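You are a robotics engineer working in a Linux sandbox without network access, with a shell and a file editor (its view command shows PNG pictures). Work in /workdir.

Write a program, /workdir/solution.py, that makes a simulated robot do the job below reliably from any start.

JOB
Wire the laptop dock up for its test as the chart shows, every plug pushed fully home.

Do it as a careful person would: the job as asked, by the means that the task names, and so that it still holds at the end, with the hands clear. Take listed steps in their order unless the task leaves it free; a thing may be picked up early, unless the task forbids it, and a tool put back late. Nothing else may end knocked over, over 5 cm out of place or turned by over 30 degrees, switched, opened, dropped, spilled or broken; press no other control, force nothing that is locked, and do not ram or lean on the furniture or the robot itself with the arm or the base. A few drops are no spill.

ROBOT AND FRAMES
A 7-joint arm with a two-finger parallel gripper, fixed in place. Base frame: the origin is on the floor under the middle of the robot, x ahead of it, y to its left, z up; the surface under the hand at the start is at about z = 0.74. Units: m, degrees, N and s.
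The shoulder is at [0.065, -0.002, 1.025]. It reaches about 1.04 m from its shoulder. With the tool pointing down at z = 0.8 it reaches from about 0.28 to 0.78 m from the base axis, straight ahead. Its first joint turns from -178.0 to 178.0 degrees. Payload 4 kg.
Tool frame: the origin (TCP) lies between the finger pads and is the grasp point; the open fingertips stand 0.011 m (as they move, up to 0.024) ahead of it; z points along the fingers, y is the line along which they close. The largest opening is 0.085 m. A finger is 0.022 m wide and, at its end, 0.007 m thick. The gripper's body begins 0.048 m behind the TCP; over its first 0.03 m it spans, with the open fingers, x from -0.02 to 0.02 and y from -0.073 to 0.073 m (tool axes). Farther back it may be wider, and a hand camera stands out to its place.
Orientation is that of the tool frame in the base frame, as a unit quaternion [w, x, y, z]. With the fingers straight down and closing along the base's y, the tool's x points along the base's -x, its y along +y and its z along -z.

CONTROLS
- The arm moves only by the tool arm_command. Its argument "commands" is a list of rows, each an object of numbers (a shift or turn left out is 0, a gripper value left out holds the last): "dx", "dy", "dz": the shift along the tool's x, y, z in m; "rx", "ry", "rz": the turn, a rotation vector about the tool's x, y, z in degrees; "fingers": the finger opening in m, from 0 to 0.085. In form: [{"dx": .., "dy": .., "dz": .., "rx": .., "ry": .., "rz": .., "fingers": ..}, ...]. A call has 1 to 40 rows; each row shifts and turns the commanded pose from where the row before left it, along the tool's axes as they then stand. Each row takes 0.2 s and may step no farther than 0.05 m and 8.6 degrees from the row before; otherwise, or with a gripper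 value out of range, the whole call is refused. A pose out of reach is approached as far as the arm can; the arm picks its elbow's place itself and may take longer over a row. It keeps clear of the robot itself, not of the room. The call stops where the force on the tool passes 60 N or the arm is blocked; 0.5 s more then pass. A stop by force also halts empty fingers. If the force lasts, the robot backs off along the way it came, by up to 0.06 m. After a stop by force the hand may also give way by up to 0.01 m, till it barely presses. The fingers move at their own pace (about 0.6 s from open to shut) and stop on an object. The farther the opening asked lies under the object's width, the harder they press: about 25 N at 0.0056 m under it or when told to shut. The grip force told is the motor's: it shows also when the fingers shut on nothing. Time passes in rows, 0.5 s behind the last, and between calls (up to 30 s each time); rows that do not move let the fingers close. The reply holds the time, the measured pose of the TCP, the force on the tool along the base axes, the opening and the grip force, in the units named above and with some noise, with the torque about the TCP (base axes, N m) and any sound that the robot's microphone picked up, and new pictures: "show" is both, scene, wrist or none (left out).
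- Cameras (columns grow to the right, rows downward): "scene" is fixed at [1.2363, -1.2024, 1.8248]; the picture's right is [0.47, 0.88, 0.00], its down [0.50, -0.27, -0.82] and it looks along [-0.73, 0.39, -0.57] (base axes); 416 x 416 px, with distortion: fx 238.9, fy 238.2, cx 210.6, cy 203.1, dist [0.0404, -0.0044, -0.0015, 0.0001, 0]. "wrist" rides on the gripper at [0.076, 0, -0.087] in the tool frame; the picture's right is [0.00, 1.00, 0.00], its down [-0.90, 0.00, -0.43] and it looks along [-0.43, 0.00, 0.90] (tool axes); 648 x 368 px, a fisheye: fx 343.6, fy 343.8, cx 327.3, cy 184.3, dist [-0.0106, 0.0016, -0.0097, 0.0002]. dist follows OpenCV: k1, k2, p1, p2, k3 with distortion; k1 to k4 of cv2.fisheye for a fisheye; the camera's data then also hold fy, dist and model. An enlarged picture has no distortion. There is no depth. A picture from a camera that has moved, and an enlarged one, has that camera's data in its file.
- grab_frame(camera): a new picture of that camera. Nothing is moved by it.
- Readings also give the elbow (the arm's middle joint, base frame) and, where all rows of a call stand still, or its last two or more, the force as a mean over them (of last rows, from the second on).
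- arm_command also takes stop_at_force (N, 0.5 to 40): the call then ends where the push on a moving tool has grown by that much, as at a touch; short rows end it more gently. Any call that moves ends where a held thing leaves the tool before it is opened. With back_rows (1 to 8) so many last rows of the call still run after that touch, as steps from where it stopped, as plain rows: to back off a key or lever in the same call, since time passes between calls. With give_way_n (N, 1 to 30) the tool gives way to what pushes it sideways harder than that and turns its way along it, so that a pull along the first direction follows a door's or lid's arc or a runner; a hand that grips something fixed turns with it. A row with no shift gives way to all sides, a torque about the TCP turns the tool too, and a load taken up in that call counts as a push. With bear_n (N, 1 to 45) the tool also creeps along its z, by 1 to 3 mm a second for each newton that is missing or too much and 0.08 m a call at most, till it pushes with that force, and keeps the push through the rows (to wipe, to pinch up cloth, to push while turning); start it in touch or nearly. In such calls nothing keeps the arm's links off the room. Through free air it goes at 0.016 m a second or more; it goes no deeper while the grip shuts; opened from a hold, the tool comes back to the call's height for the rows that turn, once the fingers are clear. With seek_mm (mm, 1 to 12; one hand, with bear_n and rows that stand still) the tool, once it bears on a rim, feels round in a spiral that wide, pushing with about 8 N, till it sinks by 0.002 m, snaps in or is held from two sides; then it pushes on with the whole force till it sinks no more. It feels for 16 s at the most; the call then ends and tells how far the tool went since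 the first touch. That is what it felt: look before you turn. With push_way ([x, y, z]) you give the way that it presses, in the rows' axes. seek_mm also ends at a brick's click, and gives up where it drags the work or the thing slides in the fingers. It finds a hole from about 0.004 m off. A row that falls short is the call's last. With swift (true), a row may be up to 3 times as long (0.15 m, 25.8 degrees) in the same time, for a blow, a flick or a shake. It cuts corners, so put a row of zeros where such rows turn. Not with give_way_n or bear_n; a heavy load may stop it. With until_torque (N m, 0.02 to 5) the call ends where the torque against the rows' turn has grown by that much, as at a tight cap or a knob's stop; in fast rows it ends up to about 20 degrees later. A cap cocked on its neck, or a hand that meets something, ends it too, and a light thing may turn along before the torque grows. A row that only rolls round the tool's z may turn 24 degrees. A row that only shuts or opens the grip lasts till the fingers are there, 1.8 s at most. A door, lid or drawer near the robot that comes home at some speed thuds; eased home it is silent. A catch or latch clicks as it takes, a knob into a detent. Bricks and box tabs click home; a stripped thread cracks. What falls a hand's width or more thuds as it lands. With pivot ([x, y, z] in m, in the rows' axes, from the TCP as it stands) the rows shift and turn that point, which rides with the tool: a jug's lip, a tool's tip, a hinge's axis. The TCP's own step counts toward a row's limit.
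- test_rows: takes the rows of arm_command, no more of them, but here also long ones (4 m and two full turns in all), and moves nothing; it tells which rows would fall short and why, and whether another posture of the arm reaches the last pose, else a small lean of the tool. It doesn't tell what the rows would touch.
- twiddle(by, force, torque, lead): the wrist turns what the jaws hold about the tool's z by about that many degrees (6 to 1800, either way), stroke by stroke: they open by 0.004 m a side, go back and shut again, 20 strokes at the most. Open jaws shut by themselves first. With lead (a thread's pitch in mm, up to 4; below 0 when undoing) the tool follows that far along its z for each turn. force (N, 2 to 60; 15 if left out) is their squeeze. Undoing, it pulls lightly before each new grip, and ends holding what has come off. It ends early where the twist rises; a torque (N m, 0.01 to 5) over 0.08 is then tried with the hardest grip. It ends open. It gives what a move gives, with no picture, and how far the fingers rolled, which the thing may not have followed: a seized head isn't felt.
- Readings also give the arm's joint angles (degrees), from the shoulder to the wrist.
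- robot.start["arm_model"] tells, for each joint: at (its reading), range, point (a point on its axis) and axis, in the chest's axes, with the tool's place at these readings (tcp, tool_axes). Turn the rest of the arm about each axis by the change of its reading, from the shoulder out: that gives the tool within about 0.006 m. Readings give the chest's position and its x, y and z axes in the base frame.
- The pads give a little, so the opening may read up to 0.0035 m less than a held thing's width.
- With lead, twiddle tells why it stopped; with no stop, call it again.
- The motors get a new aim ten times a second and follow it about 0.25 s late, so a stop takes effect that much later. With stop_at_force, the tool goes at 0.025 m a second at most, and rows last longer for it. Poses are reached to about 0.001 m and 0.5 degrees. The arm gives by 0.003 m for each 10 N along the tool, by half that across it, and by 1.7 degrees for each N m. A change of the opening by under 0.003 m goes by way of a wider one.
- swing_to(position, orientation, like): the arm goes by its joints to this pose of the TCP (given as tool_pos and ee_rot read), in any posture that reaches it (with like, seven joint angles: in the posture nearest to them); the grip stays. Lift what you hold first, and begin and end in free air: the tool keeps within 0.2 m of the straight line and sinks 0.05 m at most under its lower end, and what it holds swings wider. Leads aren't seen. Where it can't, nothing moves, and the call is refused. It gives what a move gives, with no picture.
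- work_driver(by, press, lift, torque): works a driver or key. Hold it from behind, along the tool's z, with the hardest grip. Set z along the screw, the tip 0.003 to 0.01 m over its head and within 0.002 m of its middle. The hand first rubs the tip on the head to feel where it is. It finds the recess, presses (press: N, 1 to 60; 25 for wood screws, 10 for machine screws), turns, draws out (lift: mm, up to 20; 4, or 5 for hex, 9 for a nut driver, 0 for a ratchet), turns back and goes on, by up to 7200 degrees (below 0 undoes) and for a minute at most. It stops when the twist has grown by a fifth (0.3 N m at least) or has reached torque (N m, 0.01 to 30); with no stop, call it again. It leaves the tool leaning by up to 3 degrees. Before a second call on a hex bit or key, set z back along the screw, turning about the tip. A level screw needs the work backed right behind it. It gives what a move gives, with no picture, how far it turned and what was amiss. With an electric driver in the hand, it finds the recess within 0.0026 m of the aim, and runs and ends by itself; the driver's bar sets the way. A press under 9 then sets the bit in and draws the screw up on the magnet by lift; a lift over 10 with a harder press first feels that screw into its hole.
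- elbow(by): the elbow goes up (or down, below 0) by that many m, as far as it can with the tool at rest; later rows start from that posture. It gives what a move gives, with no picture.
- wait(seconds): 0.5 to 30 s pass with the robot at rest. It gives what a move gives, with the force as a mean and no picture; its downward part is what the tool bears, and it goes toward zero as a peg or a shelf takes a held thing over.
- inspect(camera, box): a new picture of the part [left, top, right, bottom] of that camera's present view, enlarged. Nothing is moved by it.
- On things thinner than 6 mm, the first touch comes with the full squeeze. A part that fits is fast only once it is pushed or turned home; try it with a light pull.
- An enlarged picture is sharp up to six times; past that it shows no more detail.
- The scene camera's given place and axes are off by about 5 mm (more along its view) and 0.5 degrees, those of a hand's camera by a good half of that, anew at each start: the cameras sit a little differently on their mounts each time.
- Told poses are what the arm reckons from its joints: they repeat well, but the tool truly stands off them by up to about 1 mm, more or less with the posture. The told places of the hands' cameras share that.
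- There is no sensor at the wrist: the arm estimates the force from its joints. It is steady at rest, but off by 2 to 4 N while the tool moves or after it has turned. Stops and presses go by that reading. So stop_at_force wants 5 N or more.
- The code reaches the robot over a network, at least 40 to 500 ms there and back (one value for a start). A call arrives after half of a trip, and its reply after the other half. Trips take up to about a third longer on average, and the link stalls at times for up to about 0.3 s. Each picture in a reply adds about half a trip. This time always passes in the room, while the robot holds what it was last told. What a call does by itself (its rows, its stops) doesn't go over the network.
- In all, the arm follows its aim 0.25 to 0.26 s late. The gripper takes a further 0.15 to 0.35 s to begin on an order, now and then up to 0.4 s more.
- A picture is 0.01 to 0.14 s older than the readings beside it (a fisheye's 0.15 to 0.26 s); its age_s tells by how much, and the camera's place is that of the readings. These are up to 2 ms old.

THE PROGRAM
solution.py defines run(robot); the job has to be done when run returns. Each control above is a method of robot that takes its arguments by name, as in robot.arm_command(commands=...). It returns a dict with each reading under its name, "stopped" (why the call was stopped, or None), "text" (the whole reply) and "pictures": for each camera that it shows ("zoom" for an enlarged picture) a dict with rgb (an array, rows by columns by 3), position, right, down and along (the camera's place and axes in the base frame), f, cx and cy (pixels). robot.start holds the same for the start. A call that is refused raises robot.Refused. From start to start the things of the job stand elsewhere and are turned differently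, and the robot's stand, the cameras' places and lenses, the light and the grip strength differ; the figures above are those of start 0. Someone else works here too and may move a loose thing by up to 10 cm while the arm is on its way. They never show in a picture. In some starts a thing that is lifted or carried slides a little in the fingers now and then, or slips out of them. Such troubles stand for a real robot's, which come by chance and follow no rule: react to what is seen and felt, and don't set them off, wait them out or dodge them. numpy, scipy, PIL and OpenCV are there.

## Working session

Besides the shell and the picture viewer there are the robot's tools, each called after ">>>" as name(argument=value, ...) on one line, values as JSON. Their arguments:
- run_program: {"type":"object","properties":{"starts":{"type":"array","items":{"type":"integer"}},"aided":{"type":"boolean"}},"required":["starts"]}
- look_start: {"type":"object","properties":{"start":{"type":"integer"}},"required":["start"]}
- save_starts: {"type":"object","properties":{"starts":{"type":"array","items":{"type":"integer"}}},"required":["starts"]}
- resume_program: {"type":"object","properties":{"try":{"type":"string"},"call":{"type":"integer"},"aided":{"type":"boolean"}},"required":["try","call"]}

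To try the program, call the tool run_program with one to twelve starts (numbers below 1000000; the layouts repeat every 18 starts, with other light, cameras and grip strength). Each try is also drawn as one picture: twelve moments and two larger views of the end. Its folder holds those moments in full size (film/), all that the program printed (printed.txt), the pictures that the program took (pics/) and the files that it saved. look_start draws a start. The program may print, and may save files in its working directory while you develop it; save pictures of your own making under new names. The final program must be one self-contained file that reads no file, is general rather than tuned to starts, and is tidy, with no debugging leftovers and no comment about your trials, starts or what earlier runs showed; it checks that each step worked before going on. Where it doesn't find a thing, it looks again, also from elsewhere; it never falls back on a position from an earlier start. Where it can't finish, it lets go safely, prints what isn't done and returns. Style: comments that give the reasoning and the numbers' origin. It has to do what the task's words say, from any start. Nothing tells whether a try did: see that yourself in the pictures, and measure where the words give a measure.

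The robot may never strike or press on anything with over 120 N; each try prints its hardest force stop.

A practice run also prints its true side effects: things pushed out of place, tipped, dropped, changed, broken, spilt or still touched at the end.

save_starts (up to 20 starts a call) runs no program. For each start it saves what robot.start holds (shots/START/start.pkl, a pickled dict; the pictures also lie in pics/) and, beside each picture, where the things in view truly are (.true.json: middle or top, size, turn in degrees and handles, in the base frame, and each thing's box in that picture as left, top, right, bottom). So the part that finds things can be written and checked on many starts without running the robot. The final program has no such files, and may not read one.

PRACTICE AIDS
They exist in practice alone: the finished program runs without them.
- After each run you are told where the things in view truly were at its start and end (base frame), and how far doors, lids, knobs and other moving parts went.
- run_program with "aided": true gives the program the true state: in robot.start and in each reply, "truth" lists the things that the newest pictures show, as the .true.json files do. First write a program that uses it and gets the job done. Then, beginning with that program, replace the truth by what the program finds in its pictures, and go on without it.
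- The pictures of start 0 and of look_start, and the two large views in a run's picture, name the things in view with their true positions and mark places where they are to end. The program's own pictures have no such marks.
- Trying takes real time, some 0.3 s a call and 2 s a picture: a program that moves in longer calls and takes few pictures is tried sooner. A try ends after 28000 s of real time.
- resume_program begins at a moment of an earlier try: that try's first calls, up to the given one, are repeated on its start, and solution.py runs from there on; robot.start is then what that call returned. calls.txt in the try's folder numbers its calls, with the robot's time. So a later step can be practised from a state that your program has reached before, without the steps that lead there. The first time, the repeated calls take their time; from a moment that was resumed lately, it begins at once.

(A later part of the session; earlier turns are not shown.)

```bash
cd /workdir && cat src/3_*.py src/4_*.py
```

```text
# ---------------------------------------------------------------- pictures

class View:
    """A picture of the hand camera, with its geometry and its colours."""

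    def __init__(self, picture, mount_error, white, opening, mount):
        self.told = camera_pose(picture)
        self.tool = self.told * mount.inverse()
        self.pose = self.told * mount_error
        self.opening = opening
        self.focal = np.array([picture["f"], picture.get("fy", picture["f"])])
        self.centre = np.array([picture["cx"], picture["cy"]])
        self.fisheye = np.array(picture["dist"]) if picture.get("model") == "fisheye" else None
        # The colour cast is taken out; the ceiling keeps what is overexposed neutral.
        self.rgb = np.float32(np.minimum(picture["rgb"] / white, 255 / white.max()))
        self._layers = {}

    def _bent(self, angle):
        return angle * np.polyval([*self.fisheye[::-1], 1.0], angle ** 2)

    def pixels(self, points):
        c = self.pose.into(points)
        if self.fisheye is None:
            return c[..., :2] / np.maximum(c[..., 2:], 1e-3) * self.focal + self.centre
        r = np.hypot(c[..., 0], c[..., 1]) + 1e-12
        angle = np.minimum(np.arctan2(r, c[..., 2]), 1.3)
        return c[..., :2] * (self._bent(angle) / r)[..., None] * self.focal + self.centre

    def rays(self, pixels):
        xy = (np.asarray(pixels, float) - self.centre) / self.focal
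        if self.fisheye is not None:
            r = np.linalg.norm(xy, axis=-1, keepdims=True) + 1e-12
            angles = np.linspace(0.0, 1.3, 1300)
            xy = xy / r * np.tan(np.interp(r, self._bent(angles), angles))
        return unit(np.concatenate([xy, np.ones_like(xy[..., :1])], -1)) @ self.pose.R.T

    def on_plane(self, pixels, point, normal=UP):
        rays = self.rays(pixels)
        return self.pose.p + rays * ((point - self.pose.p) @ normal / (rays @ normal))[..., None]

    def pixel_size(self, point):
        return np.linalg.norm(point - self.pose.p) / self.focal[0]

    def sample(self, image, points):
        """The image's values where these points (a list or a table) show; 0 outside."""
        uv = self.pixels(points).astype(np.float32)
        table = uv if uv.ndim == 3 else uv[None]
        values = cv2.remap(np.float32(image), table[..., 0], table[..., 1], cv2.INTER_LINEAR)
        return values if uv.ndim == 3 else values[0]

    def _layer(self, name, make):
        if name not in self._layers:
            self._layers[name] = np.float32(make())
        return self._layers[name]

    @property
    def smooth(self):
        return self._layer("smooth", lambda: cv2.GaussianBlur(self.rgb, (0, 0), 0.8))

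    @property
    def log_light(self):
        """Log brightness, so that an edge is as strong in shade as in light."""
        return self._layer("light", lambda: np.log(self.smooth.mean(2) + 10.0))

    @property
    def sharpness(self):
        """The step in log brightness from pixel to pixel, in the colour that shows it best."""
        return np.max([ndimage.gaussian_gradient_magnitude(channel, 1.4)
                       for channel in cv2.split(np.log(self.rgb + 10.0))], 0)

    @property
    def unhidden(self):
        """1 where the robot's own fingers are not in the way."""
        def make():
            mask = np.ones(self.rgb.shape[:2], np.uint8)
            for box in finger_boxes(self.opening):
                corners = self.pixels(self.tool.out(grid(box, 0.02)))
                cv2.fillConvexPoly(mask, cv2.convexHull(np.int32(corners)), 0)
            return cv2.erode(mask, np.ones((3, 3), np.uint8), iterations=int(self.focal[0] / 150))
        return self._layer("unhidden", make)

    def tint(self, colour):
        """A signal that is higher on this colour than on anything grey."""
        if colour == "black":  # also high on any strong colour, as against white
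            return self._layer("tint black", lambda: -self.smooth.min(2))
        weights = {"yellow": (0.0, 1.0, -1.0), "blue": (0.0, -1.0, 1.0), "red": (1.0, -1.0, 0.0)}
        return self._layer("tint " + colour, lambda: self.smooth @ np.float32(weights[colour]))

    def mask(self, colour):
        """1 where the picture has this colour."""
        def make():
            hue, saturation, value = cv2.split(cv2.cvtColor(self.smooth, cv2.COLOR_RGB2HSV))
            if colour in ("black", "white"):
                # Both are judged against the mat round them, which may lie in shade.
                small = cv2.resize(np.uint8(np.minimum(value, 255)), None, fx=0.125, fy=0.125,
                                   interpolation=cv2.INTER_AREA)
                size = int(np.clip(self.focal[0] / 32, 9, 41))
                around = ndimage.percentile_filter(small, 70, size=size)
                ratio = value / (cv2.resize(around, value.shape[::-1]) + 1.0)
                beyond = 0.80 - ratio if colour == "black" else ratio - 1.05
                return np.clip(beyond / 0.25, 0, 1) * (saturation < 0.4)
            middle, spread, weak, strong, most = HUES[colour]
            vivid = self.smooth[..., weak] < most * self.smooth[..., strong]
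            return (np.abs(wrap(hue - middle)) < spread) & vivid & (value > 18)
        return self._layer("mask " + colour, make)


# For each colour: its hue and the spread of that, then a weak and a strong channel and the most
# that their ratio may be. The bench's wooden edge and the floor are like yellow and orange, but
# paler. Overexposure, which strikes the chart first, shifts these two hues toward 60.
HUES = {"yellow": (51, 18, 2, 0, 0.45), "red": (0, 12, 1, 0, 0.52), "blue": (218, 18, 0, 2, 0.55),
        "teal": (178, 24, 0, 1, 0.58), "orange": (28, 13, 2, 1, 0.56),
        "printed orange": (40, 25, 2, 1, 0.62)}


def blobs(mask, least):
    """The patches of a mask with at least so many pixels, each as a list of pixels."""
    mask = cv2.morphologyEx(np.uint8(mask), cv2.MORPH_CLOSE, np.ones((5, 5), np.uint8))
    count, labels, stats, _ = cv2.connectedComponentsWithStats(mask)
    return [np.argwhere(labels == k)[:, ::-1] for k in range(1, count) if stats[k, 4] >= least]


def peak_offset(before, at, after):
    """Where a parabola through three neighbouring samples peaks, in samples."""
    return np.clip((after - before) / np.maximum(2 * (2 * at - before - after), 1e-9), -1, 1)


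# ---------------------------------------------------------------- the arm

class Kinematics:
    """The arm's own joint model, used to choose postures.

    With the camera on the robot's side of the hand, the last joint would stand at its
    limit if the elbow were straight up. So the elbow leans to the left or to the right,
    and the side is chosen for each piece of work.
    """

    def __init__(self, start):
        model = start["arm_model"]
        self.chest = Pose(start["chest position"], np.array(start["chest axes"]).T)
        self.zero, self.range = np.array(model["at"]), np.array(model["range"])
        self.points, self.axes = np.array(model["point"]), unit(np.array(model["axis"]))
        self.tool = Pose(model["tcp"], np.array(model["tool_axes"]).T)
        self.shoulder = self.chest.out(self.points[1])

    def forward(self, joints):
        """The tool's pose, and a point and the axis of each joint."""
        frame, points, axes = self.chest, [], []
        turns = turn(self.axes * (joints - self.zero)[:, None])
        for R, point, axis in zip(turns, self.points, self.axes):
            points.append(frame.out(point))
            axes.append(frame.R @ axis)
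            frame = frame * Pose(point - R @ point, R)
        return frame * self.tool, np.array(points), np.array(axes)

    def follow(self, joints, pose):
        """The joints that reach a pose by the least motion, or None."""
        joints = np.array(joints, float)
        for _ in range(40):
            tool, points, axes = self.forward(joints)
            error = np.r_[pose.p - tool.p, np.radians(rotvec(pose.R @ tool.R.T))]
            if np.linalg.norm(error) < 5e-4:
                return joints
            J = np.vstack([np.cross(axes, tool.p - points).T, axes.T])
            step = np.degrees(J.T @ np.linalg.solve(J @ J.T + 1e-5 * np.eye(6), error))
            joints += step * min(1.0, 12.0 / np.abs(step).max())
        return None

    def room(self, joints, poses):
        """The degrees that stay to the nearest joint limit on the way through poses.

        Two distances count too, 4 mm as one degree: the elbow's rise over the shoulder,
        which keeps the links above everything on the benches, and the gap to the mast.
        """
        least = 90.0
        for pose in poses:
            joints = self.follow(joints, pose)
            if joints is None:
                return -90.0
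            points = self.forward(joints)[1]
            links = np.linspace(points[1:-1], points[2:], 6)
            gap = min(box_distance(links, box).min() for box in MAST) - 0.07  # half the elbow's width
            least = min(least, min(gap, points[3, 2] - self.shoulder[2]) / 0.004,
                        (joints - self.range[:, 0]).min(), (self.range[:, 1] - joints).min())
        return least

    def postures(self, poses):
        """(room, joints) of the postures at the first pose from which all can be reached."""
        bearing = heading_of(poses[0].p - self.shoulder)
        roll = 180 + heading_of(-poses[0].R[:, 0]) - bearing
        found = []
        for out in (-1.4, -1.2, -1.0, -0.7, -0.4, 0.0, 0.4, 0.7, 1.0, 1.2, 1.4):
            # A rough posture with the elbow that far out to the left; follow() makes it exact.
            seed = [bearing + 45 * out, 20 + 28 * out ** 2, 80 * out, 90, -55 * out, 80,
                    wrap(roll + 45 * out)]
            joints = self.follow(seed, poses[0])
            if joints is not None:
                found.append((self.room(wrap(joints), poses), wrap(joints)))
        return [posture for posture in found if posture[0] > 2]


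class Arm:
    """Moves in the base frame, and pictures, on top of the robot's controls."""

    def __init__(self, robot):
        self.robot, self.reply = robot, robot.start
        self.kinematics = Kinematics(robot.start)
        self.aim = self.pose  # the commanded pose, from which the next row counts
        self.lens = robot.start["pictures"]["wrist"]
        self.mount = self.pose.inverse() * camera_pose(self.lens)
        self.mount_error = Pose(np.zeros(3), np.eye(3))
        self.white = np.ones(3)
        self.heard = ""  # all sounds so far

    @property
    def pose(self):
        return tool_pose(self.reply)

    @property
    def joints(self):
        return np.array(self.reply["joint angles"])

    @property
    def opening(self):
        return self.reply["gripper_width"]

    def call(self, control, **arguments):
        try:
            reply = getattr(self.robot, control)(**arguments)
        except self.robot.Refused as refusal:
            raise Trouble(f"{control} was refused ({refusal})") from None
        self.heard += f" {reply.get('heard', '')}"
        return reply

    def way(self, poses, step):
        """The poses at the ends of the rows that lead from the aim through poses."""
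        way = [self.aim]
        for pose in poses:
            start = way[-1]
            far, angle = start.gap(pose)
            count = int(np.ceil(max(far / step, angle / min(8.0, 500 * step), 1)))
            way += [start.toward(pose, (k + 1) / count) for k in range(count)]
        return way[1:]

    def rows(self, way):
        steps = [a.inverse() * b for a, b in zip([self.aim] + way, way)]
        return [dict(zip(("dx", "dy", "dz", "rx", "ry", "rz"), np.r_[d.p, rotvec(d.R)].tolist()))
                for d in steps]

    def press(self, *poses, step=0.03, fingers=None, rest=0, **options):
        """Move in straight lines; contact is expected. Tells whether the way was finished."""
        way = self.way(poses, step) + [poses[-1]] * rest
        for first in range(0, len(way), 40):
            part = way[first:first + 40]
            rows = self.rows(part)
            if fingers is not None:
                rows[0]["fingers"] = float(np.clip(fingers, 0.0, OPEN))
            self.reply = self.call("arm_command", commands=rows, **options)
            if self.reply["stopped"] or "out of reach" in self.reply["text"]:
                self.aim = self.pose  # either takes the commanded pose back to the tool
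                return False
            self.aim = part[-1]
        return True

    def move(self, *poses, **options):
        """Move through free air, and check that the tool has arrived."""
        finished = self.press(*poses, **options)
        far, angle = self.pose.gap(poses[-1])
        if not finished or far > 0.008 or angle > 4:
            raise Trouble(f"the arm fell short ({self.reply['stopped'] or f'by {far:.3f} m'})")
        # In free air the tool scatters round the commanded pose by under 1 mm, so easing the
        # aim toward it removes any drift between the robot's aim and the one kept here.
        self.aim = self.aim.toward(self.pose, 0.25 if far < 0.0015 else 0.7)

    def withdraw(self, *poses):
        """Move up into free air, with a lower elbow if the mast's head is in its way."""
        for pose in poses:
            if self.aim.gap(pose)[0] > 0.005 and not self.press(pose):
                self.reply = self.call("elbow", by=-0.06)
                self.move(pose)

    def fingers(self, opening):
        self.press(self.aim, fingers=opening, rest=2)
        return self.opening

    def can_follow(self, poses, room=7):
        return self.kinematics.room(self.joints, self.way(poses, 0.1)) > room

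    def _swing_to(self, pose, joints):
        x, y, z, w = Rotation.from_matrix(pose.R).as_quat().tolist()
        try:
            self.reply = self.call("swing_to", position=pose.p.tolist(), orientation=[w, x, y, z],
                                   like=joints.tolist())
        except Trouble:
            return False
        arrived = self.pose.gap(pose)[0] < 0.004 and not self.reply["stopped"]
        self.aim = pose.toward(self.pose, 0.5) if arrived else self.pose
        return arrived

    def _swing_in_hops(self, pose, joints):
        """Change sides in hops, with the hand upright between them so that it stays in place."""
        start, start_joints = self.pose, self.joints
        for share in (0.25, 0.5, 0.75):
            between = start_joints + share * (joints - start_joints)
            heading = heading_of(-self.kinematics.forward(between)[0].R[:, 0])
            hop = Pose(start.toward(pose, share).p, tool_axes(heading, 0))
            between = self.kinematics.follow(between, hop)
            if between is not None:
                self._swing_to(hop, between)
        return self._swing_to(pose, joints)

    def swing(self, *poses):
        """Go to the first pose, high in free air, in a posture that suits the others too."""
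        def merit(posture):  # more than 20 degrees of room is no reason for a long swing
            return min(posture[0], 20) + posture[0] / 10 - np.abs(posture[1] - self.joints).max() / 30
        for _, joints in sorted(self.kinematics.postures(poses), key=merit, reverse=True)[:4]:
            near = np.abs(joints - self.joints).max() < 120
            if (near and self._swing_to(poses[0], joints)) or self._swing_in_hops(poses[0], joints):
                return
        raise Trouble("the arm finds no posture for the place")

    def looking_at(self, point, heading, lean, distance, back=0.0):
        """The tool pose that shows a point so many degrees back from the camera's axis."""
        R = tool_axes(heading, lean)
        sight = turn([0, back, 0]) @ self.mount.R[:, 2]
        return Pose(point - R @ (self.mount.p + distance * sight), R)

    def _view(self, picture):
        return View(picture, self.mount_error, self.white, self.opening, self.mount)

    def look(self):
        return self._view(self.call("grab_frame", camera="wrist")["pictures"]["wrist"])

    def zoom(self, point, radius):
        """An enlarged picture of what lies within the radius of a point."""
        wide = self._view(self.lens)
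        wide.pose = self.pose * self.mount * self.mount_error
        size = np.array(wide.rgb.shape[1::-1])
        half = int(np.clip(radius / wide.pixel_size(point), size[0] / 12, size[1] / 2 - 1))
        middle = np.clip(np.round(wide.pixels(point)), half, size - half)
        box = [int(v) for v in (*(middle - half), *(middle + half))]
        return self._view(self.call("inspect", camera="wrist", box=box)["pictures"]["zoom"])
```

```bash
cd /workdir && cat src/5_*.py src/6_*.py
```

```text
# ---------------------------------------------------------------- devices and chart

def mouth(row, socket):
    """The pose of a plug that is home in this socket."""
    return row * Pose([socket.x, 0.0, SOCKET_HEIGHT], np.eye(3))


def boxes_of_colour(view, colour):
    """Where boxes of a device's size and of this colour stand, if they are on the bench."""
    places = []
    for blob in blobs(view.mask(colour) * view.unhidden, 100):
        middle = blob.mean(0)
        if view.rays(middle)[2] < -0.3:
            place = view.on_plane(middle, (BENCH_Z + 0.06) * UP)
            compact = blob.var(0).sum() < 0.4 * len(blob)  # 0.17 for a square
            if compact and 0.003 < len(blob) * view.pixel_size(place) ** 2 < 0.025:
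                places.append(place)
    return places


def row_guesses(teal, orange):
    """Rough row frames from the teal switch and the orange supply, 0.46 m to its right."""
    for left, right in product(teal, orange):
        heading = heading_of(right - left) + 90
        facing_robot = level(heading) @ unit((left + right) * [1, 1, 0]) > 0.5
        if abs(np.linalg.norm(right - left) - 0.46) < 0.06 and facing_robot:
            middle = left + 0.37 * (right - left) - 0.02 * level(heading)
            yield upright([middle[0], middle[1], BENCH_Z], heading)


def match_row(view, guess):
    """The row frame near a guess at which all sockets fall on dark spots, or None."""
    value = np.uint8(np.minimum(view.rgb.max(2), 255))
    depth = np.log(cv2.medianBlur(value, 21) + 10.0) - np.log(value + 10.0)
    dark = cv2.GaussianBlur(np.clip(depth, -0.5, 0.5), (0, 0), 1.8)
    # The monitor's socket is black on black, so it is left out.
    spots = np.array([[socket.x, 0.0, SOCKET_HEIGHT] for socket in SOCKETS[1:]])
    shifts = grid([[-0.045, -0.045, -0.012], [0.045, 0.045, 0.012]], 0.002)
    best_score, best = 0.0, None
    for skew in np.arange(-9, 9.1, 0.5):
        row = upright(guess.p, heading_of(guess.R[:, 1]) + skew)
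        values = view.sample(dark, row.out(shifts[:, None] + spots))
        scores = values.mean(1) + np.sort(values, 1)[:, :3].mean(1)
        if scores.max() > best_score:
            best_score, best = scores.max(), Pose(row.out(shifts[scores.argmax()]), row.R)
    dbg("match_row", best_score, best and best.p)
    return best if best_score > 0.35 else None


def find_socket(view, pose, kind, reach):
    """The pixel of the middle of a socket within reach of where it is expected, or None.

    The face is flattened and searched for the step from the dark hole to its pale rim.
    All four sides must show that step.
    """
    step, band = 0.0001, 0.0006
    half = np.array(kind.hole) / 2

    def table(extent):
        return np.meshgrid(*[step * np.arange(-n, n + 1) for n in np.int32(extent / step)])

    x, z = table(half + band)
    beside, above = np.abs(x) - half[0], np.abs(z) - half[1]
    outside = np.hypot(x, z) - half[0] if kind is POWER else np.maximum(beside, above)
    sides = [(beside > above) & (x > 0), (beside > above) & (x < 0),
             (above >= beside) & (z > 0), (above >= beside) & (z < 0)]
    ring = np.sin(np.pi * outside / band) * (np.abs(outside) < band)

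    x, z = table(half + band + reach)
    points = pose.out(np.stack([x, 0 * x, z], -1))
    face = view.sample(view.log_light, points)
    steps = []
    for side in sides:
        rim, hole = np.maximum(ring * side, 0), np.maximum(-ring * side, 0)
        steps.append(cv2.filter2D(face, -1, np.float32(rim / rim.sum() - hole / hole.sum())))
    weakest = np.min(steps, 0)
    score = np.sqrt(np.clip(steps, 0, 1.5)).mean(0) * (np.abs(x) < reach) * (np.abs(z) < reach)
    i, j = np.unravel_index((score * (weakest > 0.04)).argmax(), score.shape)
    if weakest[i, j] < 0.08 or not score[i, j] or view.sample(view.unhidden, points[i, j:j + 1]) < 1:
        return None
    fine = [peak_offset(*score[i, j - 1:j + 2]), 0.0, peak_offset(*score[i - 1:i + 2, j])]
    return view.pixels(points[i, j] + step * pose.R @ fine)


def calibrate(guess, sightings):
    """The row's frame and the camera's mounting error that best explain seen sockets.

    A sighting is a view with the pixel of each socket found in it. Also gives the
    typical misfit that is left.
    """
    origin, heading = np.r_[guess.p[:2], BENCH_Z], heading_of(guess.R[:, 1])

    def unpack(v):
        errors = [Pose(e[:3] / 1000, turn(e[3:])) for e in v[4:].reshape(-1, 6)]
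        return upright(origin + v[:3] / 1000, heading + v[3]), *errors

    def misfits(v):
        row, mount_error, *arm_errors = unpack(v)
        out = []
        for (view, found), arm_error in zip(sightings, arm_errors):
            view.pose = view.told * mount_error * arm_error
            places = row.out([[socket.x, 0.0, SOCKET_HEIGHT] for socket in found])
            out.append((view.pixels(places) - list(found.values())) * view.pixel_size(places[0]))
        return np.vstack(out).ravel()

    # A socket is found to 0.15 mm. The task puts the mount's error at 3 mm and 0.3 degrees,
    # and the arm's own, which differs from view to view, at up to 1 mm.
    spread = np.r_[[20, 20, 1.5, 3], [3, 3, 4, 0.3, 0.3, 0.3], ([0.7] * 3 + [0.1] * 3) * len(sightings)]
    fit = least_squares(lambda v: np.r_[misfits(v) / 0.00015, v / spread], 0 * spread,
                        loss="soft_l1", f_scale=2.0, x_scale=spread)
    dbg("calib", sum(len(found) for _, found in sightings), fit.x[:10], np.abs(misfits(fit.x)).max(), np.median(np.abs(misfits(fit.x))))
    return *unpack(fit.x)[:2], np.median(np.abs(misfits(fit.x)))


def read_chart(view, row):
    """The eight sockets that the chart wires up, or None if it cannot be read.

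    The chart draws the devices as they stand, and each lead in its own colour. Only
    the switch and the supply offer a choice: the line ends in the left or the right
    half of the device's panel.
    """
    panels = {}
    for colour in ("teal", "printed orange"):
        high = [blob for blob in blobs(view.mask(colour), 400) if row.into(
            view.on_plane(blob.mean(0), row.out([0, 0.18, 0]), row.R[:, 1]))[2] > 0.13]
        if not high:
            return None
        panels[colour] = max(high, key=len)
    rightward = unit(panels["printed orange"].mean(0) - panels["teal"].mean(0))
    unused = []
    for colour, kind, device in (("teal", NETWORK, "switch"), ("printed orange", POWER, "supply")):
        outline = np.zeros(view.rgb.shape[:2], np.uint8)
        cv2.fillConvexPoly(outline, cv2.convexHull(np.int32(panels[colour])), 1)
        lines = blobs(view.mask(kind.colour) * outline, 20)
        if not lines or (outline > view.unhidden).any():
            return None
        span = panels[colour] @ rightward
        share = (max(lines, key=len).mean(0) @ rightward - span.min()) / np.ptp(span)
        dbg("chart", colour, share, [len(l) for l in lines])
        if not 0.1 < abs(share - 0.5) < 0.4:
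            return None
        left, right = [socket for socket in SOCKETS if socket.name.startswith(device)]
        unused.append(left if share > 0.5 else right)
    return [socket for socket in SOCKETS if socket not in unused]


# ---------------------------------------------------------------- plugs in pictures

# A plug's pose, and the shares of its body's and its label's outline that pictures bear out.
Fit = namedtuple("Fit", "pose body label")


def body_box(kind):
    return np.array([[-kind.width / 2, -kind.body, -kind.height / 2],
                     [kind.width / 2, 0.0, kind.height / 2]])


def body_middle(kind, pose):
    return pose.out([0.0, -kind.body / 2, 0.0])


def nudged(kind, pose, shift, angles):
    """A plug's pose, shifted along its own axes and turned about the middle of its body."""
    middle, R = np.array([0.0, -kind.body / 2, 0.0]), turn(angles)
    return pose * Pose(shift + middle - R @ middle, R)


def without_seated(view, kind, seated):
    """The mask of a plug's colour, less the fingers and the plugs that sit in sockets."""
    mask = view.mask(kind.colour) * view.unhidden
    box = body_box(kind) + [[-0.003, -BOOT_LENGTH, -0.003], [0.003, 0.0, 0.003]]
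    for pose in seated:
        cv2.fillConvexPoly(mask, cv2.convexHull(np.int32(view.pixels(pose.out(grid(box, 1))))), 0)
    return mask


CELL, PATTERN_CELLS = 0.0012, 30  # the plan's grain, and half the size of a plug's pattern in it


def plug_patterns(kind, width, heading):
    """Weights for a plug's colour and for white, which add up to 1.3 on a plug seen from above.

    The boot, the lead and the label tell back from front. The metal tip mirrors
    whatever is near, so it counts neither way.
    """
    x, y = np.meshgrid(*[np.arange(-PATTERN_CELLS, PATTERN_CELLS + 1) * CELL] * 2)
    c, s = np.cos(np.radians(heading)), np.sin(np.radians(heading))
    along, aside = x * c + y * s - kind.body / 2, np.abs(x * s - y * c)
    outside = np.maximum(aside - width / 2, np.abs(along + kind.body / 2) - kind.body / 2)
    off_label = np.maximum(aside - width / 4, np.abs(along - np.mean(LABEL_SPAN)) - 0.005)
    behind = (along < -kind.body - 0.002) & (along > -kind.body - 0.018)
    ring = (outside > 0.003) & (outside < 0.007) & (aside > 0.007) & (along < 0)
    ring |= behind & (np.abs(aside - 0.009) < 0.002) & (outside > 0.003)
    ring |= (np.abs(along - kind.tip - 0.004) < 0.002) & (aside < width / 2)
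    body, tail, ring, label = (part / part.sum() for part in (
        (outside < -0.0005) & (off_label > 0.0007), behind & (aside < LEAD_RADIUS), ring, off_label < 0))
    return np.float32([0.72 * body + 0.28 * tail - 0.9 * ring, 0.3 * (label - body)])


def find_plugs(view, kind, row, seated):
    """(score, rough pose) of what may be plugs of a kind on the bench, best first."""
    x, y = np.meshgrid(*[np.arange(a, b, CELL) for a, b in zip(MAT[0] - 0.03, MAT[1] + [0.03, 0.0])])
    points = row.out(np.stack([x, y, 0 * x + kind.height / 2], -1))
    plans = np.array([view.sample(without_seated(view, kind, seated), points),
                      view.sample(view.mask("white"), points + kind.height / 2 * UP)])
    thick = (cv2.blur(plans[0], (9, 9)) > 0.4) & (box_distance(np.stack([x, y], -1), MAT) == 0)
    thick &= unit(view.pose.p - points)[..., 2] > 0.7  # seen from low down, shapes mislead
    padded = np.pad(plans, [(0, 0)] + [(PATTERN_CELLS,) * 2] * 2)
    patches = sliding_window_view(padded, (2, 2 * PATTERN_CELLS + 1, 2 * PATTERN_CELLS + 1))[0][thick]
    shapes = list(product({kind.width, kind.height}, range(0, 360, 6)))  # flat, or on its side
    scores = np.tensordot(patches, [plug_patterns(kind, *shape) for shape in shapes], [(1, 2, 3)] * 2)
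    places, best, found = points[thick], scores.max(1), []
    while best.max(initial=0) > 0.5 and len(found) < 5:
        k = best.argmax()
        heading = heading_of(row.R[:, 0]) + shapes[scores[k].argmax()][1]
        found.append((best[k], upright(places[k] + level(heading) * kind.body / 2, heading)))
        aside, along, _ = found[-1][1].into(places).T
        best[(np.abs(aside) < kind.width / 2 + 0.003) & (np.abs(along + 0.02) < 0.04)] = 0
    return found


def distinct(found, kind):
    """These (merit, pose) pairs, best first, with one left for each place."""
    kept = []
    for merit, pose in sorted(found, key=lambda pair: -pair[0]):
        if all(np.linalg.norm(body_middle(kind, pose) - body_middle(kind, p)) > 0.013 for _, p in kept):
            kept.append((merit, pose))
    return kept


def outline(kind, eye):
    """Points on the edges that a plug shows to an eye, all in the plug's frame.

    Gives the points, the directions across the line of sight that lead out of the
    plug's colour, and which of the points are the label's.
    """
    points, normals, on_label = [], [], []

    def edge(a, b, outward, radii, is_label=False):
        share = np.linspace(0.1, 0.9, max(4, int(np.linalg.norm(b - a) / 0.0009)))[:, None]
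        line = a + share * (b - a)
        across = unit(np.cross(b - a, line - eye))
        across *= np.sign(across @ outward)[:, None]
        points.append(line + across * (radii[0] + share * (radii[1] - radii[0])))
        normals.append(across)
        on_label.extend([is_label] * len(line))

    # The rounded body is a smaller box with a ball rolled round it. Its outline follows
    # those edges at which a face toward the eye meets a face away from it.
    core = body_box(kind) + [[ROUNDING], [-ROUNDING]]
    for (i, j, k), m, n in product(((0, 1, 2), (1, 2, 0), (2, 0, 1)), (0, 1), (0, 1)):
        ends, outward = core.copy(), np.zeros(3)
        ends[:, j], ends[:, k] = core[m, j], core[n, k]
        outward[j], outward[k] = 2 * m - 1, 2 * n - 1
        facing = (eye - ends[0]) * outward > ROUNDING
        if facing[j] != facing[k]:
            edge(*ends, outward, (ROUNDING, ROUNDING))
    rear, back = np.array([0.0, -kind.body, 0.0]), np.array([0.0, -1.0, 0.0])
    body_count = len(on_label)
    for side in (1, -1):
        edge(rear, rear + BOOT_LENGTH * back, side * np.cross(back, rear - eye), BOOT_RADII)
    boot_count = len(on_label)
    top = kind.height / 2 + LABEL_RISE
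    if unit(eye - [0.0, np.mean(LABEL_SPAN), top])[2] > 0.25:
        corners = np.array([[x * kind.width / 4, LABEL_SPAN[end], top]
                            for x, end in ((-1, 0), (1, 0), (1, 1), (-1, 1))])
        for a, b in zip(corners, np.roll(corners, 1, 0)):
            edge(a, b, corners.mean(0) - (a + b) / 2, (0.0, 0.0), True)
    points, normals, on_label = np.vstack(points), np.vstack(normals), np.array(on_label)

    # Where body and boot overlap in the picture there is no edge to be seen.
    probes = points + 0.0007 * normals
    sight = probes[:, None] + unit(probes - eye)[:, None] * np.arange(-0.04, 0.04, 0.001)[:, None]
    behind = -kind.body - sight[..., 1]
    girth = np.interp(behind, [0, BOOT_LENGTH], BOOT_RADII)
    on_boot = ((behind > 0) & (behind < 0.02) & (np.hypot(sight[..., 0], sight[..., 2]) < girth)).any(1)
    on_body = (box_distance(sight, core) < ROUNDING).any(1)
    shown = ~np.r_[on_boot[:body_count], on_body[body_count:boot_count], ~on_label[boot_count:]]
    return points[shown], normals[shown], on_label[shown]


def edge_offsets(view, colour, points, normals, reach):
    """How far along each normal the colour ends; NaN where no such edge is within reach."""
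    step = view.pixel_size(points[0])
    count = int(reach / step) + 5
    offsets = step * np.arange(-count, count + 1)
    lines = points[:, None] + offsets[:, None] * normals[:, None]
    tint = view.sample(view.tint(colour), lines)
    fall = -ndimage.gaussian_filter1d(tint, 1.0, axis=1, order=1)
    if colour == "black":  # shadows are dark too, so the relative step alone must tell
        score = 45 * fall / (12 - tint)
    else:
        mask = view.sample(view.mask(colour), lines)
        score = fall * np.roll(mask, 3, 1) * (1 - 0.8 * np.roll(mask, -3, 1))
    best = (score * (1 - 0.3 * (offsets / offsets[-1]) ** 2))[:, 3:-3].argmax(1) + 3
    rows = np.arange(len(points))
    strong = score[rows, best] > 1.5  # grey levels for each pixel: above the grain
    best += fall[rows[:, None], best[:, None] + np.arange(-2, 3)].argmax(1) - 2
    fine = peak_offset(fall[rows, best - 1], fall[rows, best], fall[rows, best + 1])
    in_picture = view.sample(np.ones(view.rgb.shape[:2]), lines).min(1) > 0.99
    return np.where(strong & in_picture, offsets[best] + step * fine, np.nan)


def fit_plug(view, kind, guess, spread, reach=0.004, held=False):
    """Fit a plug's shape to the edges in a picture, starting from a guess.

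    spread tells how far the guess may be off: mm along and degrees about the plug's axes.
    The sides of a held plug are left out, since they fade into the pads' shadow.
    """
    middle = np.array([0.0, -kind.body / 2, 0.0])
    spread = np.r_[np.array(spread[:3]) / 1000, np.radians(spread[3:])]
    tolerance = 0.00025 + 0.7 * view.pixel_size(guess.p)
    pose = guess
    for span in (reach, reach, reach / 2, reach / 2, 0.001, 0.001, 0.0006, 0.0006):
        edges = outline(kind, pose.into(view.pose.p))
        clamped = held & (np.abs(edges[0][:, 0]) > kind.width / 2 - 0.001)
        points, normals, on_label = (part[~clamped] for part in edges)
        offsets = np.where(on_label, *[
            edge_offsets(view, colour, pose.out(points), normals @ pose.R.T, span)
            for colour in ("black", kind.colour)])
        seen, offsets = ~np.isnan(offsets), np.nan_to_num(offsets)
        rows = np.hstack([normals, np.cross(points - middle, normals)])
        to_guess = pose.inverse() * guess
        to_guess = np.r_[to_guess.out(middle) - middle, np.radians(rotvec(to_guess.R))]
        change = np.zeros(6)
        for _ in range(5):  # edges that belong to something else lose their weight
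            misfit = offsets - rows @ change
            weights = seen / (1 + (4 * misfit / span) ** 2) ** 2 / (tolerance + span / 4) ** 2
            change = np.linalg.solve(rows.T * weights @ rows + np.diag(spread ** -2),
                                     rows.T * weights @ offsets + to_guess / spread ** 2)
        pose = nudged(kind, pose, change[:3], np.degrees(change[3:]))
    good = seen & (np.abs(misfit) < tolerance)
    if kind is VIDEO:  # its edges were found by darkness alone, so make sure it has no colour
        inside = pose.out(points - 0.002 * normals)
        good &= sum(view.sample(view.mask(k.colour), inside) for k in KINDS if k is not kind) < 0.5
    # A label that faces away tells nothing: it ranks between one found and one missed.
    return Fit(pose, good[~on_label].mean(), good[on_label].mean() if on_label.any() else 0.45)


def best_fit(view, kind, guesses, spread, held=False):
    """The best of the fits from several guesses; a convincing one ends the search."""
    fits = []
    for guess in guesses:
        fits.append(fit_plug(view, kind, guess, spread, held=held))
        if min(fits[-1].body, fits[-1].label) > 0.8:
            break
    return max(fits, key=lambda fit: fit.body + fit.label)


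def ways_to_lie(kind, poses):
    """Guesses for a loose plug: flat, rolled by its lead's twist, propped up, or tipped over."""
    tilts = ((0, 0), (0, 25), (0, -25), (-20, 0), (20, 0), (-40, 0), (0, 55), (0, -55),
             (0, 90), (0, -90), (0, 180))
    return [nudged(kind, pose, np.zeros(3), [*tilt, 0]) for tilt in tilts for pose in poses]


def rested(kind, pose, eye, floor):
    """A plug's pose, slid along the line of sight onto the bench unless it is well above it.

    One picture tells the distance only by the plug's size, to some 2 mm.
    """
    lowest = pose.out(grid(body_box(kind) + [[ROUNDING], [-ROUNDING]], 1))[:, 2].min() - ROUNDING
    sight = pose.p - eye
    return pose.shifted(sight * (floor - lowest) / sight[2]) if lowest < floor + 0.004 else pose
```

```bash
cd /workdir && cat src/7_*.py src/8_*.py
```

```text
# ---------------------------------------------------------------- the workplace

class Bench:
    """Where the devices are, and safe travel over them."""

    def __init__(self, arm):
        self.arm, self.row = arm, None

    @property
    def heading(self):
        return heading_of(self.row.R[:, 1])

    def clearance(self, pose, opening):
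        """The hand's distance from the devices and the chart."""
        points = self.row.into(pose.out(hand_points(opening)))
        return min(box_distance(points, box).min() for box in FIXTURES)

    def off_the_mat(self, pose, opening):
        """The pose, lifted if need be so that the hand stays just over the bench."""
        lowest = self.row.into(pose.out(hand_points(opening)))[:, 2].min()
        return pose.shifted(max(0.0, 0.0015 - lowest) * UP)

    def raised(self, pose, height, setback):
        """The pose, at least so high over the bench and so far in front of the devices."""
        x, y, z = self.row.into(pose.p)
        return Pose(self.row.out([x, min(y, -setback), max(z, height)]), pose.R)

    def route(self, goal):
        """A way with the fingertips above the devices and in front of the monitor's screen."""
        return [self.raised(self.arm.aim, 0.135, 0.0), self.raised(self.arm.aim, 0.135, 0.05),
                self.raised(goal, 0.135, 0.05), self.raised(goal, 0.135, 0.0)]

    def swing_place(self, pose):
        """A swing may stray by 0.2 m and sink by 0.05 m, so it is made high up and well back."""
        return self.raised(pose, 0.26, 0.12)

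    def direct(self, *poses):
        """Whether the present posture leads to these poses, and up again from the last."""
        return self.arm.can_follow([*self.route(poses[0]), *poses, self.swing_place(poses[-1])])

    def go(self, *poses, fingers=None):
        """Take the empty hand to the first pose, in a posture that suits the others too."""
        arm, goal, way = self.arm, poses[0], self.route(poses[0])
        if not self.direct(*poses):
            arm.withdraw(way[0], self.swing_place(arm.aim))
            arm.swing(self.swing_place(goal), *way[3:], *poses, self.swing_place(poses[-1]))
            way = way[3:]
        arm.move(*way, goal, fingers=fingers, rest=1)

    def go_look(self, point, distance, skews, leans, back=0.0):
        """Aim the camera at a point from one of these directions, if possible without a swing."""
        poses = [self.arm.looking_at(point, self.heading + skew, lean, distance, back)
                 for lean, skew in product(leans, skews)]
        poses = [pose for pose in poses if self.clearance(pose, OPEN) > 0.015]
        pose = next(chain(filter(self.direct, poses[:len(skews)]), filter(self.reachable, poses)), None)
        if pose is None:
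            raise Trouble("the camera cannot be brought to where it should look from")
        self.go(pose, fingers=OPEN)

    def look_down(self, point, distance):
        self.go_look(point, distance, (0, 20, -20), (-8, 0, 8, 16), back=10)

    def reachable(self, *poses):
        way = [self.swing_place(poses[0]), *poses, self.swing_place(poses[-1])]
        return any(room > 5 for room, _ in self.arm.kinematics.postures(way))

    def find(self):
        """Look round from high up till the row of devices is found and measured."""
        arm = self.arm
        shoulder = arm.kinematics.shoulder
        first = heading_of(arm.pose.p - shoulder)
        # Farther left than 75 degrees the mast is in the way, but the wide lens sees there too.
        bearings = sorted(range(-135, 76, 30), key=lambda b: abs(b - first))
        teal, orange, tried = [], [], []
        while bearings:
            bearing = bearings.pop(0)
            high = shoulder * [1, 1, 0] + 0.38 * level(bearing) + (BENCH_Z + 0.37) * UP
            try:
                arm.withdraw(at_least(arm.aim, BENCH_Z + 0.26))
                arm.swing(Pose(high, tool_axes(bearing, 15)))
                view = arm.look()
                teal += boxes_of_colour(view, "teal")
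                orange += boxes_of_colour(view, "orange")
                # The chart's drawings of the two boxes seem to lie farther off than the boxes.
                for guess in sorted(row_guesses(teal, orange), key=lambda g: np.hypot(*g.p[:2])):
                    if np.hypot(*guess.p[:2]) < 0.85 and all(guess.gap(t)[0] > 0.01 for t in tried):
                        tried.append(guess)
                        if self.measure(guess):
                            return
                        break
            except Trouble as trouble:
                print(f"While looking for the devices: {trouble}.")
            if teal or orange:  # look next where the middle of the row would be
                seen = [(p, -20) for p in teal] + [(p, 25) for p in orange]
                place, aside = min(seen, key=lambda s: np.linalg.norm(s[0] - shoulder))
                bearings.sort(key=lambda b: abs(b - heading_of(place - shoulder) - aside))
        raise Trouble("the dock and its devices were not found")

    def measure(self, guess):
        """Fix the row's frame, the camera's mount and its colour cast, from a rough frame."""
        arm, self.row = self.arm, guess
        self.go_look(guess.out([0, 0, SOCKET_HEIGHT]), 0.29, (0,), (32, 24, 16))
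        view = arm.look()
        row = match_row(view, guess)
        if row is None:
            return False
        self.row = row
        mat = view.sample(view.rgb, row.out(grid([[-0.25, -0.12, 0], [0.25, -0.04, 0]], 0.005)))
        grey = np.median(mat, 0) * arm.white
        arm.white = grey / grey.mean()
        # Views from different sides and heights tell the mount's error from the row's place.
        sightings = []
        for x, skews, leans in ((0.0, (0,), (42, 34, 26, 18)), (0.0, (0,), (0, 8)),
                                (0.19, (35, 20, 0), (24, 32)), (0.0, (35, 20), (24, 16)),
                                (0.0, (-35, -20), (24, 16)), (-0.19, (-25, -10, 0), (24, 16))):
            target = self.row.out([x, 0, SOCKET_HEIGHT])
            self.go_look(target, 0.24, skews, leans, back=3)
            view = arm.zoom(target, 0.13)
            pixels = {socket: find_socket(view, mouth(self.row, socket), socket.kind, 0.010)
                      for socket in SOCKETS if abs(socket.x - x) < 0.13}
            found = {socket: pixel for socket, pixel in pixels.items() if pixel is not None}
            if found:
                sightings.append((view, found))
                self.row, arm.mount_error, misfit = calibrate(self.row, sightings)
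        dbg("ROW", self.row.p, self.heading, arm.mount_error.p, rotvec(arm.mount_error.R), arm.white)
        return sum(len(found) for _, found in sightings) >= 12 and misfit < 0.0004

    def wanted_sockets(self):
        """Read the chart, which stands behind the dock."""
        for x, distance, lean in ((0.0, 0.42, 50), (-0.04, 0.46, 44), (0.04, 0.46, 56)):
            middle = self.row.out([x, 0.18, 0.21])
            self.go_look(middle, distance, (0,), (lean, lean - 10, lean - 20), back=8)
            wanted = read_chart(self.arm.zoom(middle, 0.3), self.row)
            wanted = wanted or read_chart(self.arm.look(), self.row)
            if wanted:
                return wanted
        raise Trouble("the chart could not be read")


# ---------------------------------------------------------------- choosing a grip

Plug = namedtuple("Plug", "kind pose")
# The tool's pose and the fingers' opening; the plug's width and its pose in the tool once the
# pads have squared it; by how much it lies rolled from that; a cost, in mm of things in the way.
Grip = namedtuple("Grip", "tool opening width hold askew cost")


def roll_in_hand(hold):
    """A held plug's roll about its own axis; at 0 its label faces the palm."""
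    return np.degrees(np.arctan2(-hold.R[1, 2], -hold.R[1, 0]))


def breadth(kind, hold):
    """The room that a plug takes between the fingers."""
    return np.ptp(hold.out(grid(body_box(kind), 1))[:, 1])


def rolled(pose, angle):
    return pose * Pose(np.zeros(3), turn([0.0, angle, 0.0]))


def backed(tool, distance):
    """The tool drawn back along its fingers, the way that it comes and goes."""
    return tool.shifted(-distance * tool.R[:, 2])


def plug_points(plug, lead_length):
    """Points on a plug and on the straight start of its lead, and how firm each is."""
    body = grid(body_box(plug.kind), 0.006)
    behind = np.arange(0.0, BOOT_LENGTH + lead_length, 0.004)
    tail = np.outer(plug.kind.body + behind, [0.0, -1.0, 0.0])
    firmness = np.r_[np.ones(len(body)), np.interp(behind, [BOOT_LENGTH, 0.03, 0.08], [1, 0.3, 0.1])]
    return plug.pose.out(np.vstack([body, tail])), firmness


def crowding(tool, opening, obstacles):
    """How many mm the worst of these points stands in the hand's way, with 2 mm to spare."""
    worst = 0.0
    boxes = np.array(finger_boxes(opening))[:, :, None]
    for points, firmness in obstacles:
        local = tool.into(points)
        depth = np.minimum(local - boxes[:, 0], boxes[:, 1] - local).min(2).max(0) + 0.002
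        worst = max(worst, 1000 * (depth * firmness).max())
    return worst


def grips(plug, bench, obstacles, shallow=False):
    """Ways to take a plug by its sides that keep the hand off the devices, best first.

    A lean of 12 degrees gives room and leaves much pad on the plug; a hand that leans
    back is only good for turning a plug round. The fingers end 5 mm behind the body's
    front, or farther back where that is crowded. They reach nearly to the plug's
    underside; a shallow grip leaves room under them for a stray lead. Where the hand has
    no room to turn as far as the plug lies turned, the closing pads turn the plug instead.
    """
    kind, pose = plug
    roll = np.degrees(np.arctan2(-pose.R[2, 0], pose.R[2, 2]))
    quarters = round(roll / 90)
    askew = roll - 90 * quarters
    width, height = (kind.height, kind.width) if quarters % 2 else (kind.width, kind.height)
    shallow = shallow and abs(askew) < 15  # it would miss the lower edge of a rolled plug
    reach = height / 2 - (0.005 if shallow else 0.0015)
    leans = ((12, 0), (20, 0.5), (28, 1.5), (4, -0.5 if shallow else 2), (-10, 4))
    found = []
    for most in (0, 20, 35):
        straighten = turn(np.clip(wrap(bench.heading - heading_of(pose.R[:, 1])), -most, most) * UP)
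        for (lean, dislike), back in product(leans, (0.0, 0.005, 0.011)):
            R, between = tool_axes(90, lean), pose.out([0.0, -0.0165 - back, 0.0])
            past_axis = (reach - 0.011 * abs(R[2, 0])) / -R[2, 2]  # the lower corner is 11 mm aside
            R = rolled(pose, -roll).R @ R
            along = bench.off_the_mat(Pose(between + (past_axis - fingertip(width)) * R[:, 2], R), width)
            tool = Pose(between + straighten @ (along.p - between), straighten @ R)
            across = breadth(kind, tool.inverse() * pose)
            crowded, opening = min((crowding(tool, across + 2 * gap, obstacles) + tight, across + 2 * gap)
                                   for gap, tight in ((0.0045, 0.0), (0.0025, 0.5)))
            if bench.clearance(tool, opening) > 0.002:
                hold = along.inverse() * rolled(pose, -askew)
                found.append(Grip(tool, opening, width, hold, askew,
                                  dislike + 130 * back + crowded + most / 5))
        if any(grip.cost < 4 for grip in found):
            break
    return sorted(found, key=lambda grip: grip.cost)


def leads_beside(view, plug):
    """At which places along a plug's y other leads cross the strips where the fingers come down.

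    At a lead's edge the log brightness steps by over 1 in a mm, at a shadow's by 0.3 at most.
    """
    frame = upright(plug.pose.p, heading_of(plug.pose.R[:, 1]))
    half, _, top = np.abs(frame.into(plug.pose.out(grid(body_box(plug.kind), 1)))).max(0)
    strip = grid([[half + 0.003, -0.08, top], [half + 0.011, 0.04, top]], 0.0005)
    strips = np.vstack([strip, strip * [-1, 1, 1]])
    steps = view.sample(view.sharpness * view.unhidden, frame.out(strips))
    return strips[steps * 0.001 / view.pixel_size(frame.p) > 0.65, 1]


def way_round_leads(plug, grip, leads, bench, obstacles):
    """The tool's poses for coming down and for lifting; with no lead near, both are the grip's.

    The fingers come down at the nearest free place along the plug, and push the lead off
    as they slide to the grip. A plug is drawn back from under a lead before it is lifted.
    """
    def slid(by):
        return grip.tool.shifted(by * level(heading_of(plug.pose.R[:, 1])))

    def roomy(by):
        return (bench.clearance(slid(by), grip.opening) > 0.002
                and crowding(slid(by), grip.opening, obstacles) < 2)

    pads = plug.pose.into(grip.tool.out([0.0, 0.0, fingertip(grip.width)]))[1]
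    free = [by for by in 0.004 * np.arange(-12, 10) if (np.abs(leads - pads - by) > 0.015).all()]
    down = min((by for by in free if not by or roomy(by)), key=abs, default=0.0)
    over = leads[(leads > pads + down) & (leads < plug.kind.tip - 2 * LEAD_RADIUS)]
    out = max(-0.05, over.min() - plug.kind.tip - 0.01) if len(over) else 0.0
    dbg("leads", np.unique(np.round(leads * 500)) * 2, down, out, roomy(out))
    return slid(down), slid(out if roomy(out) else 0.0)
```

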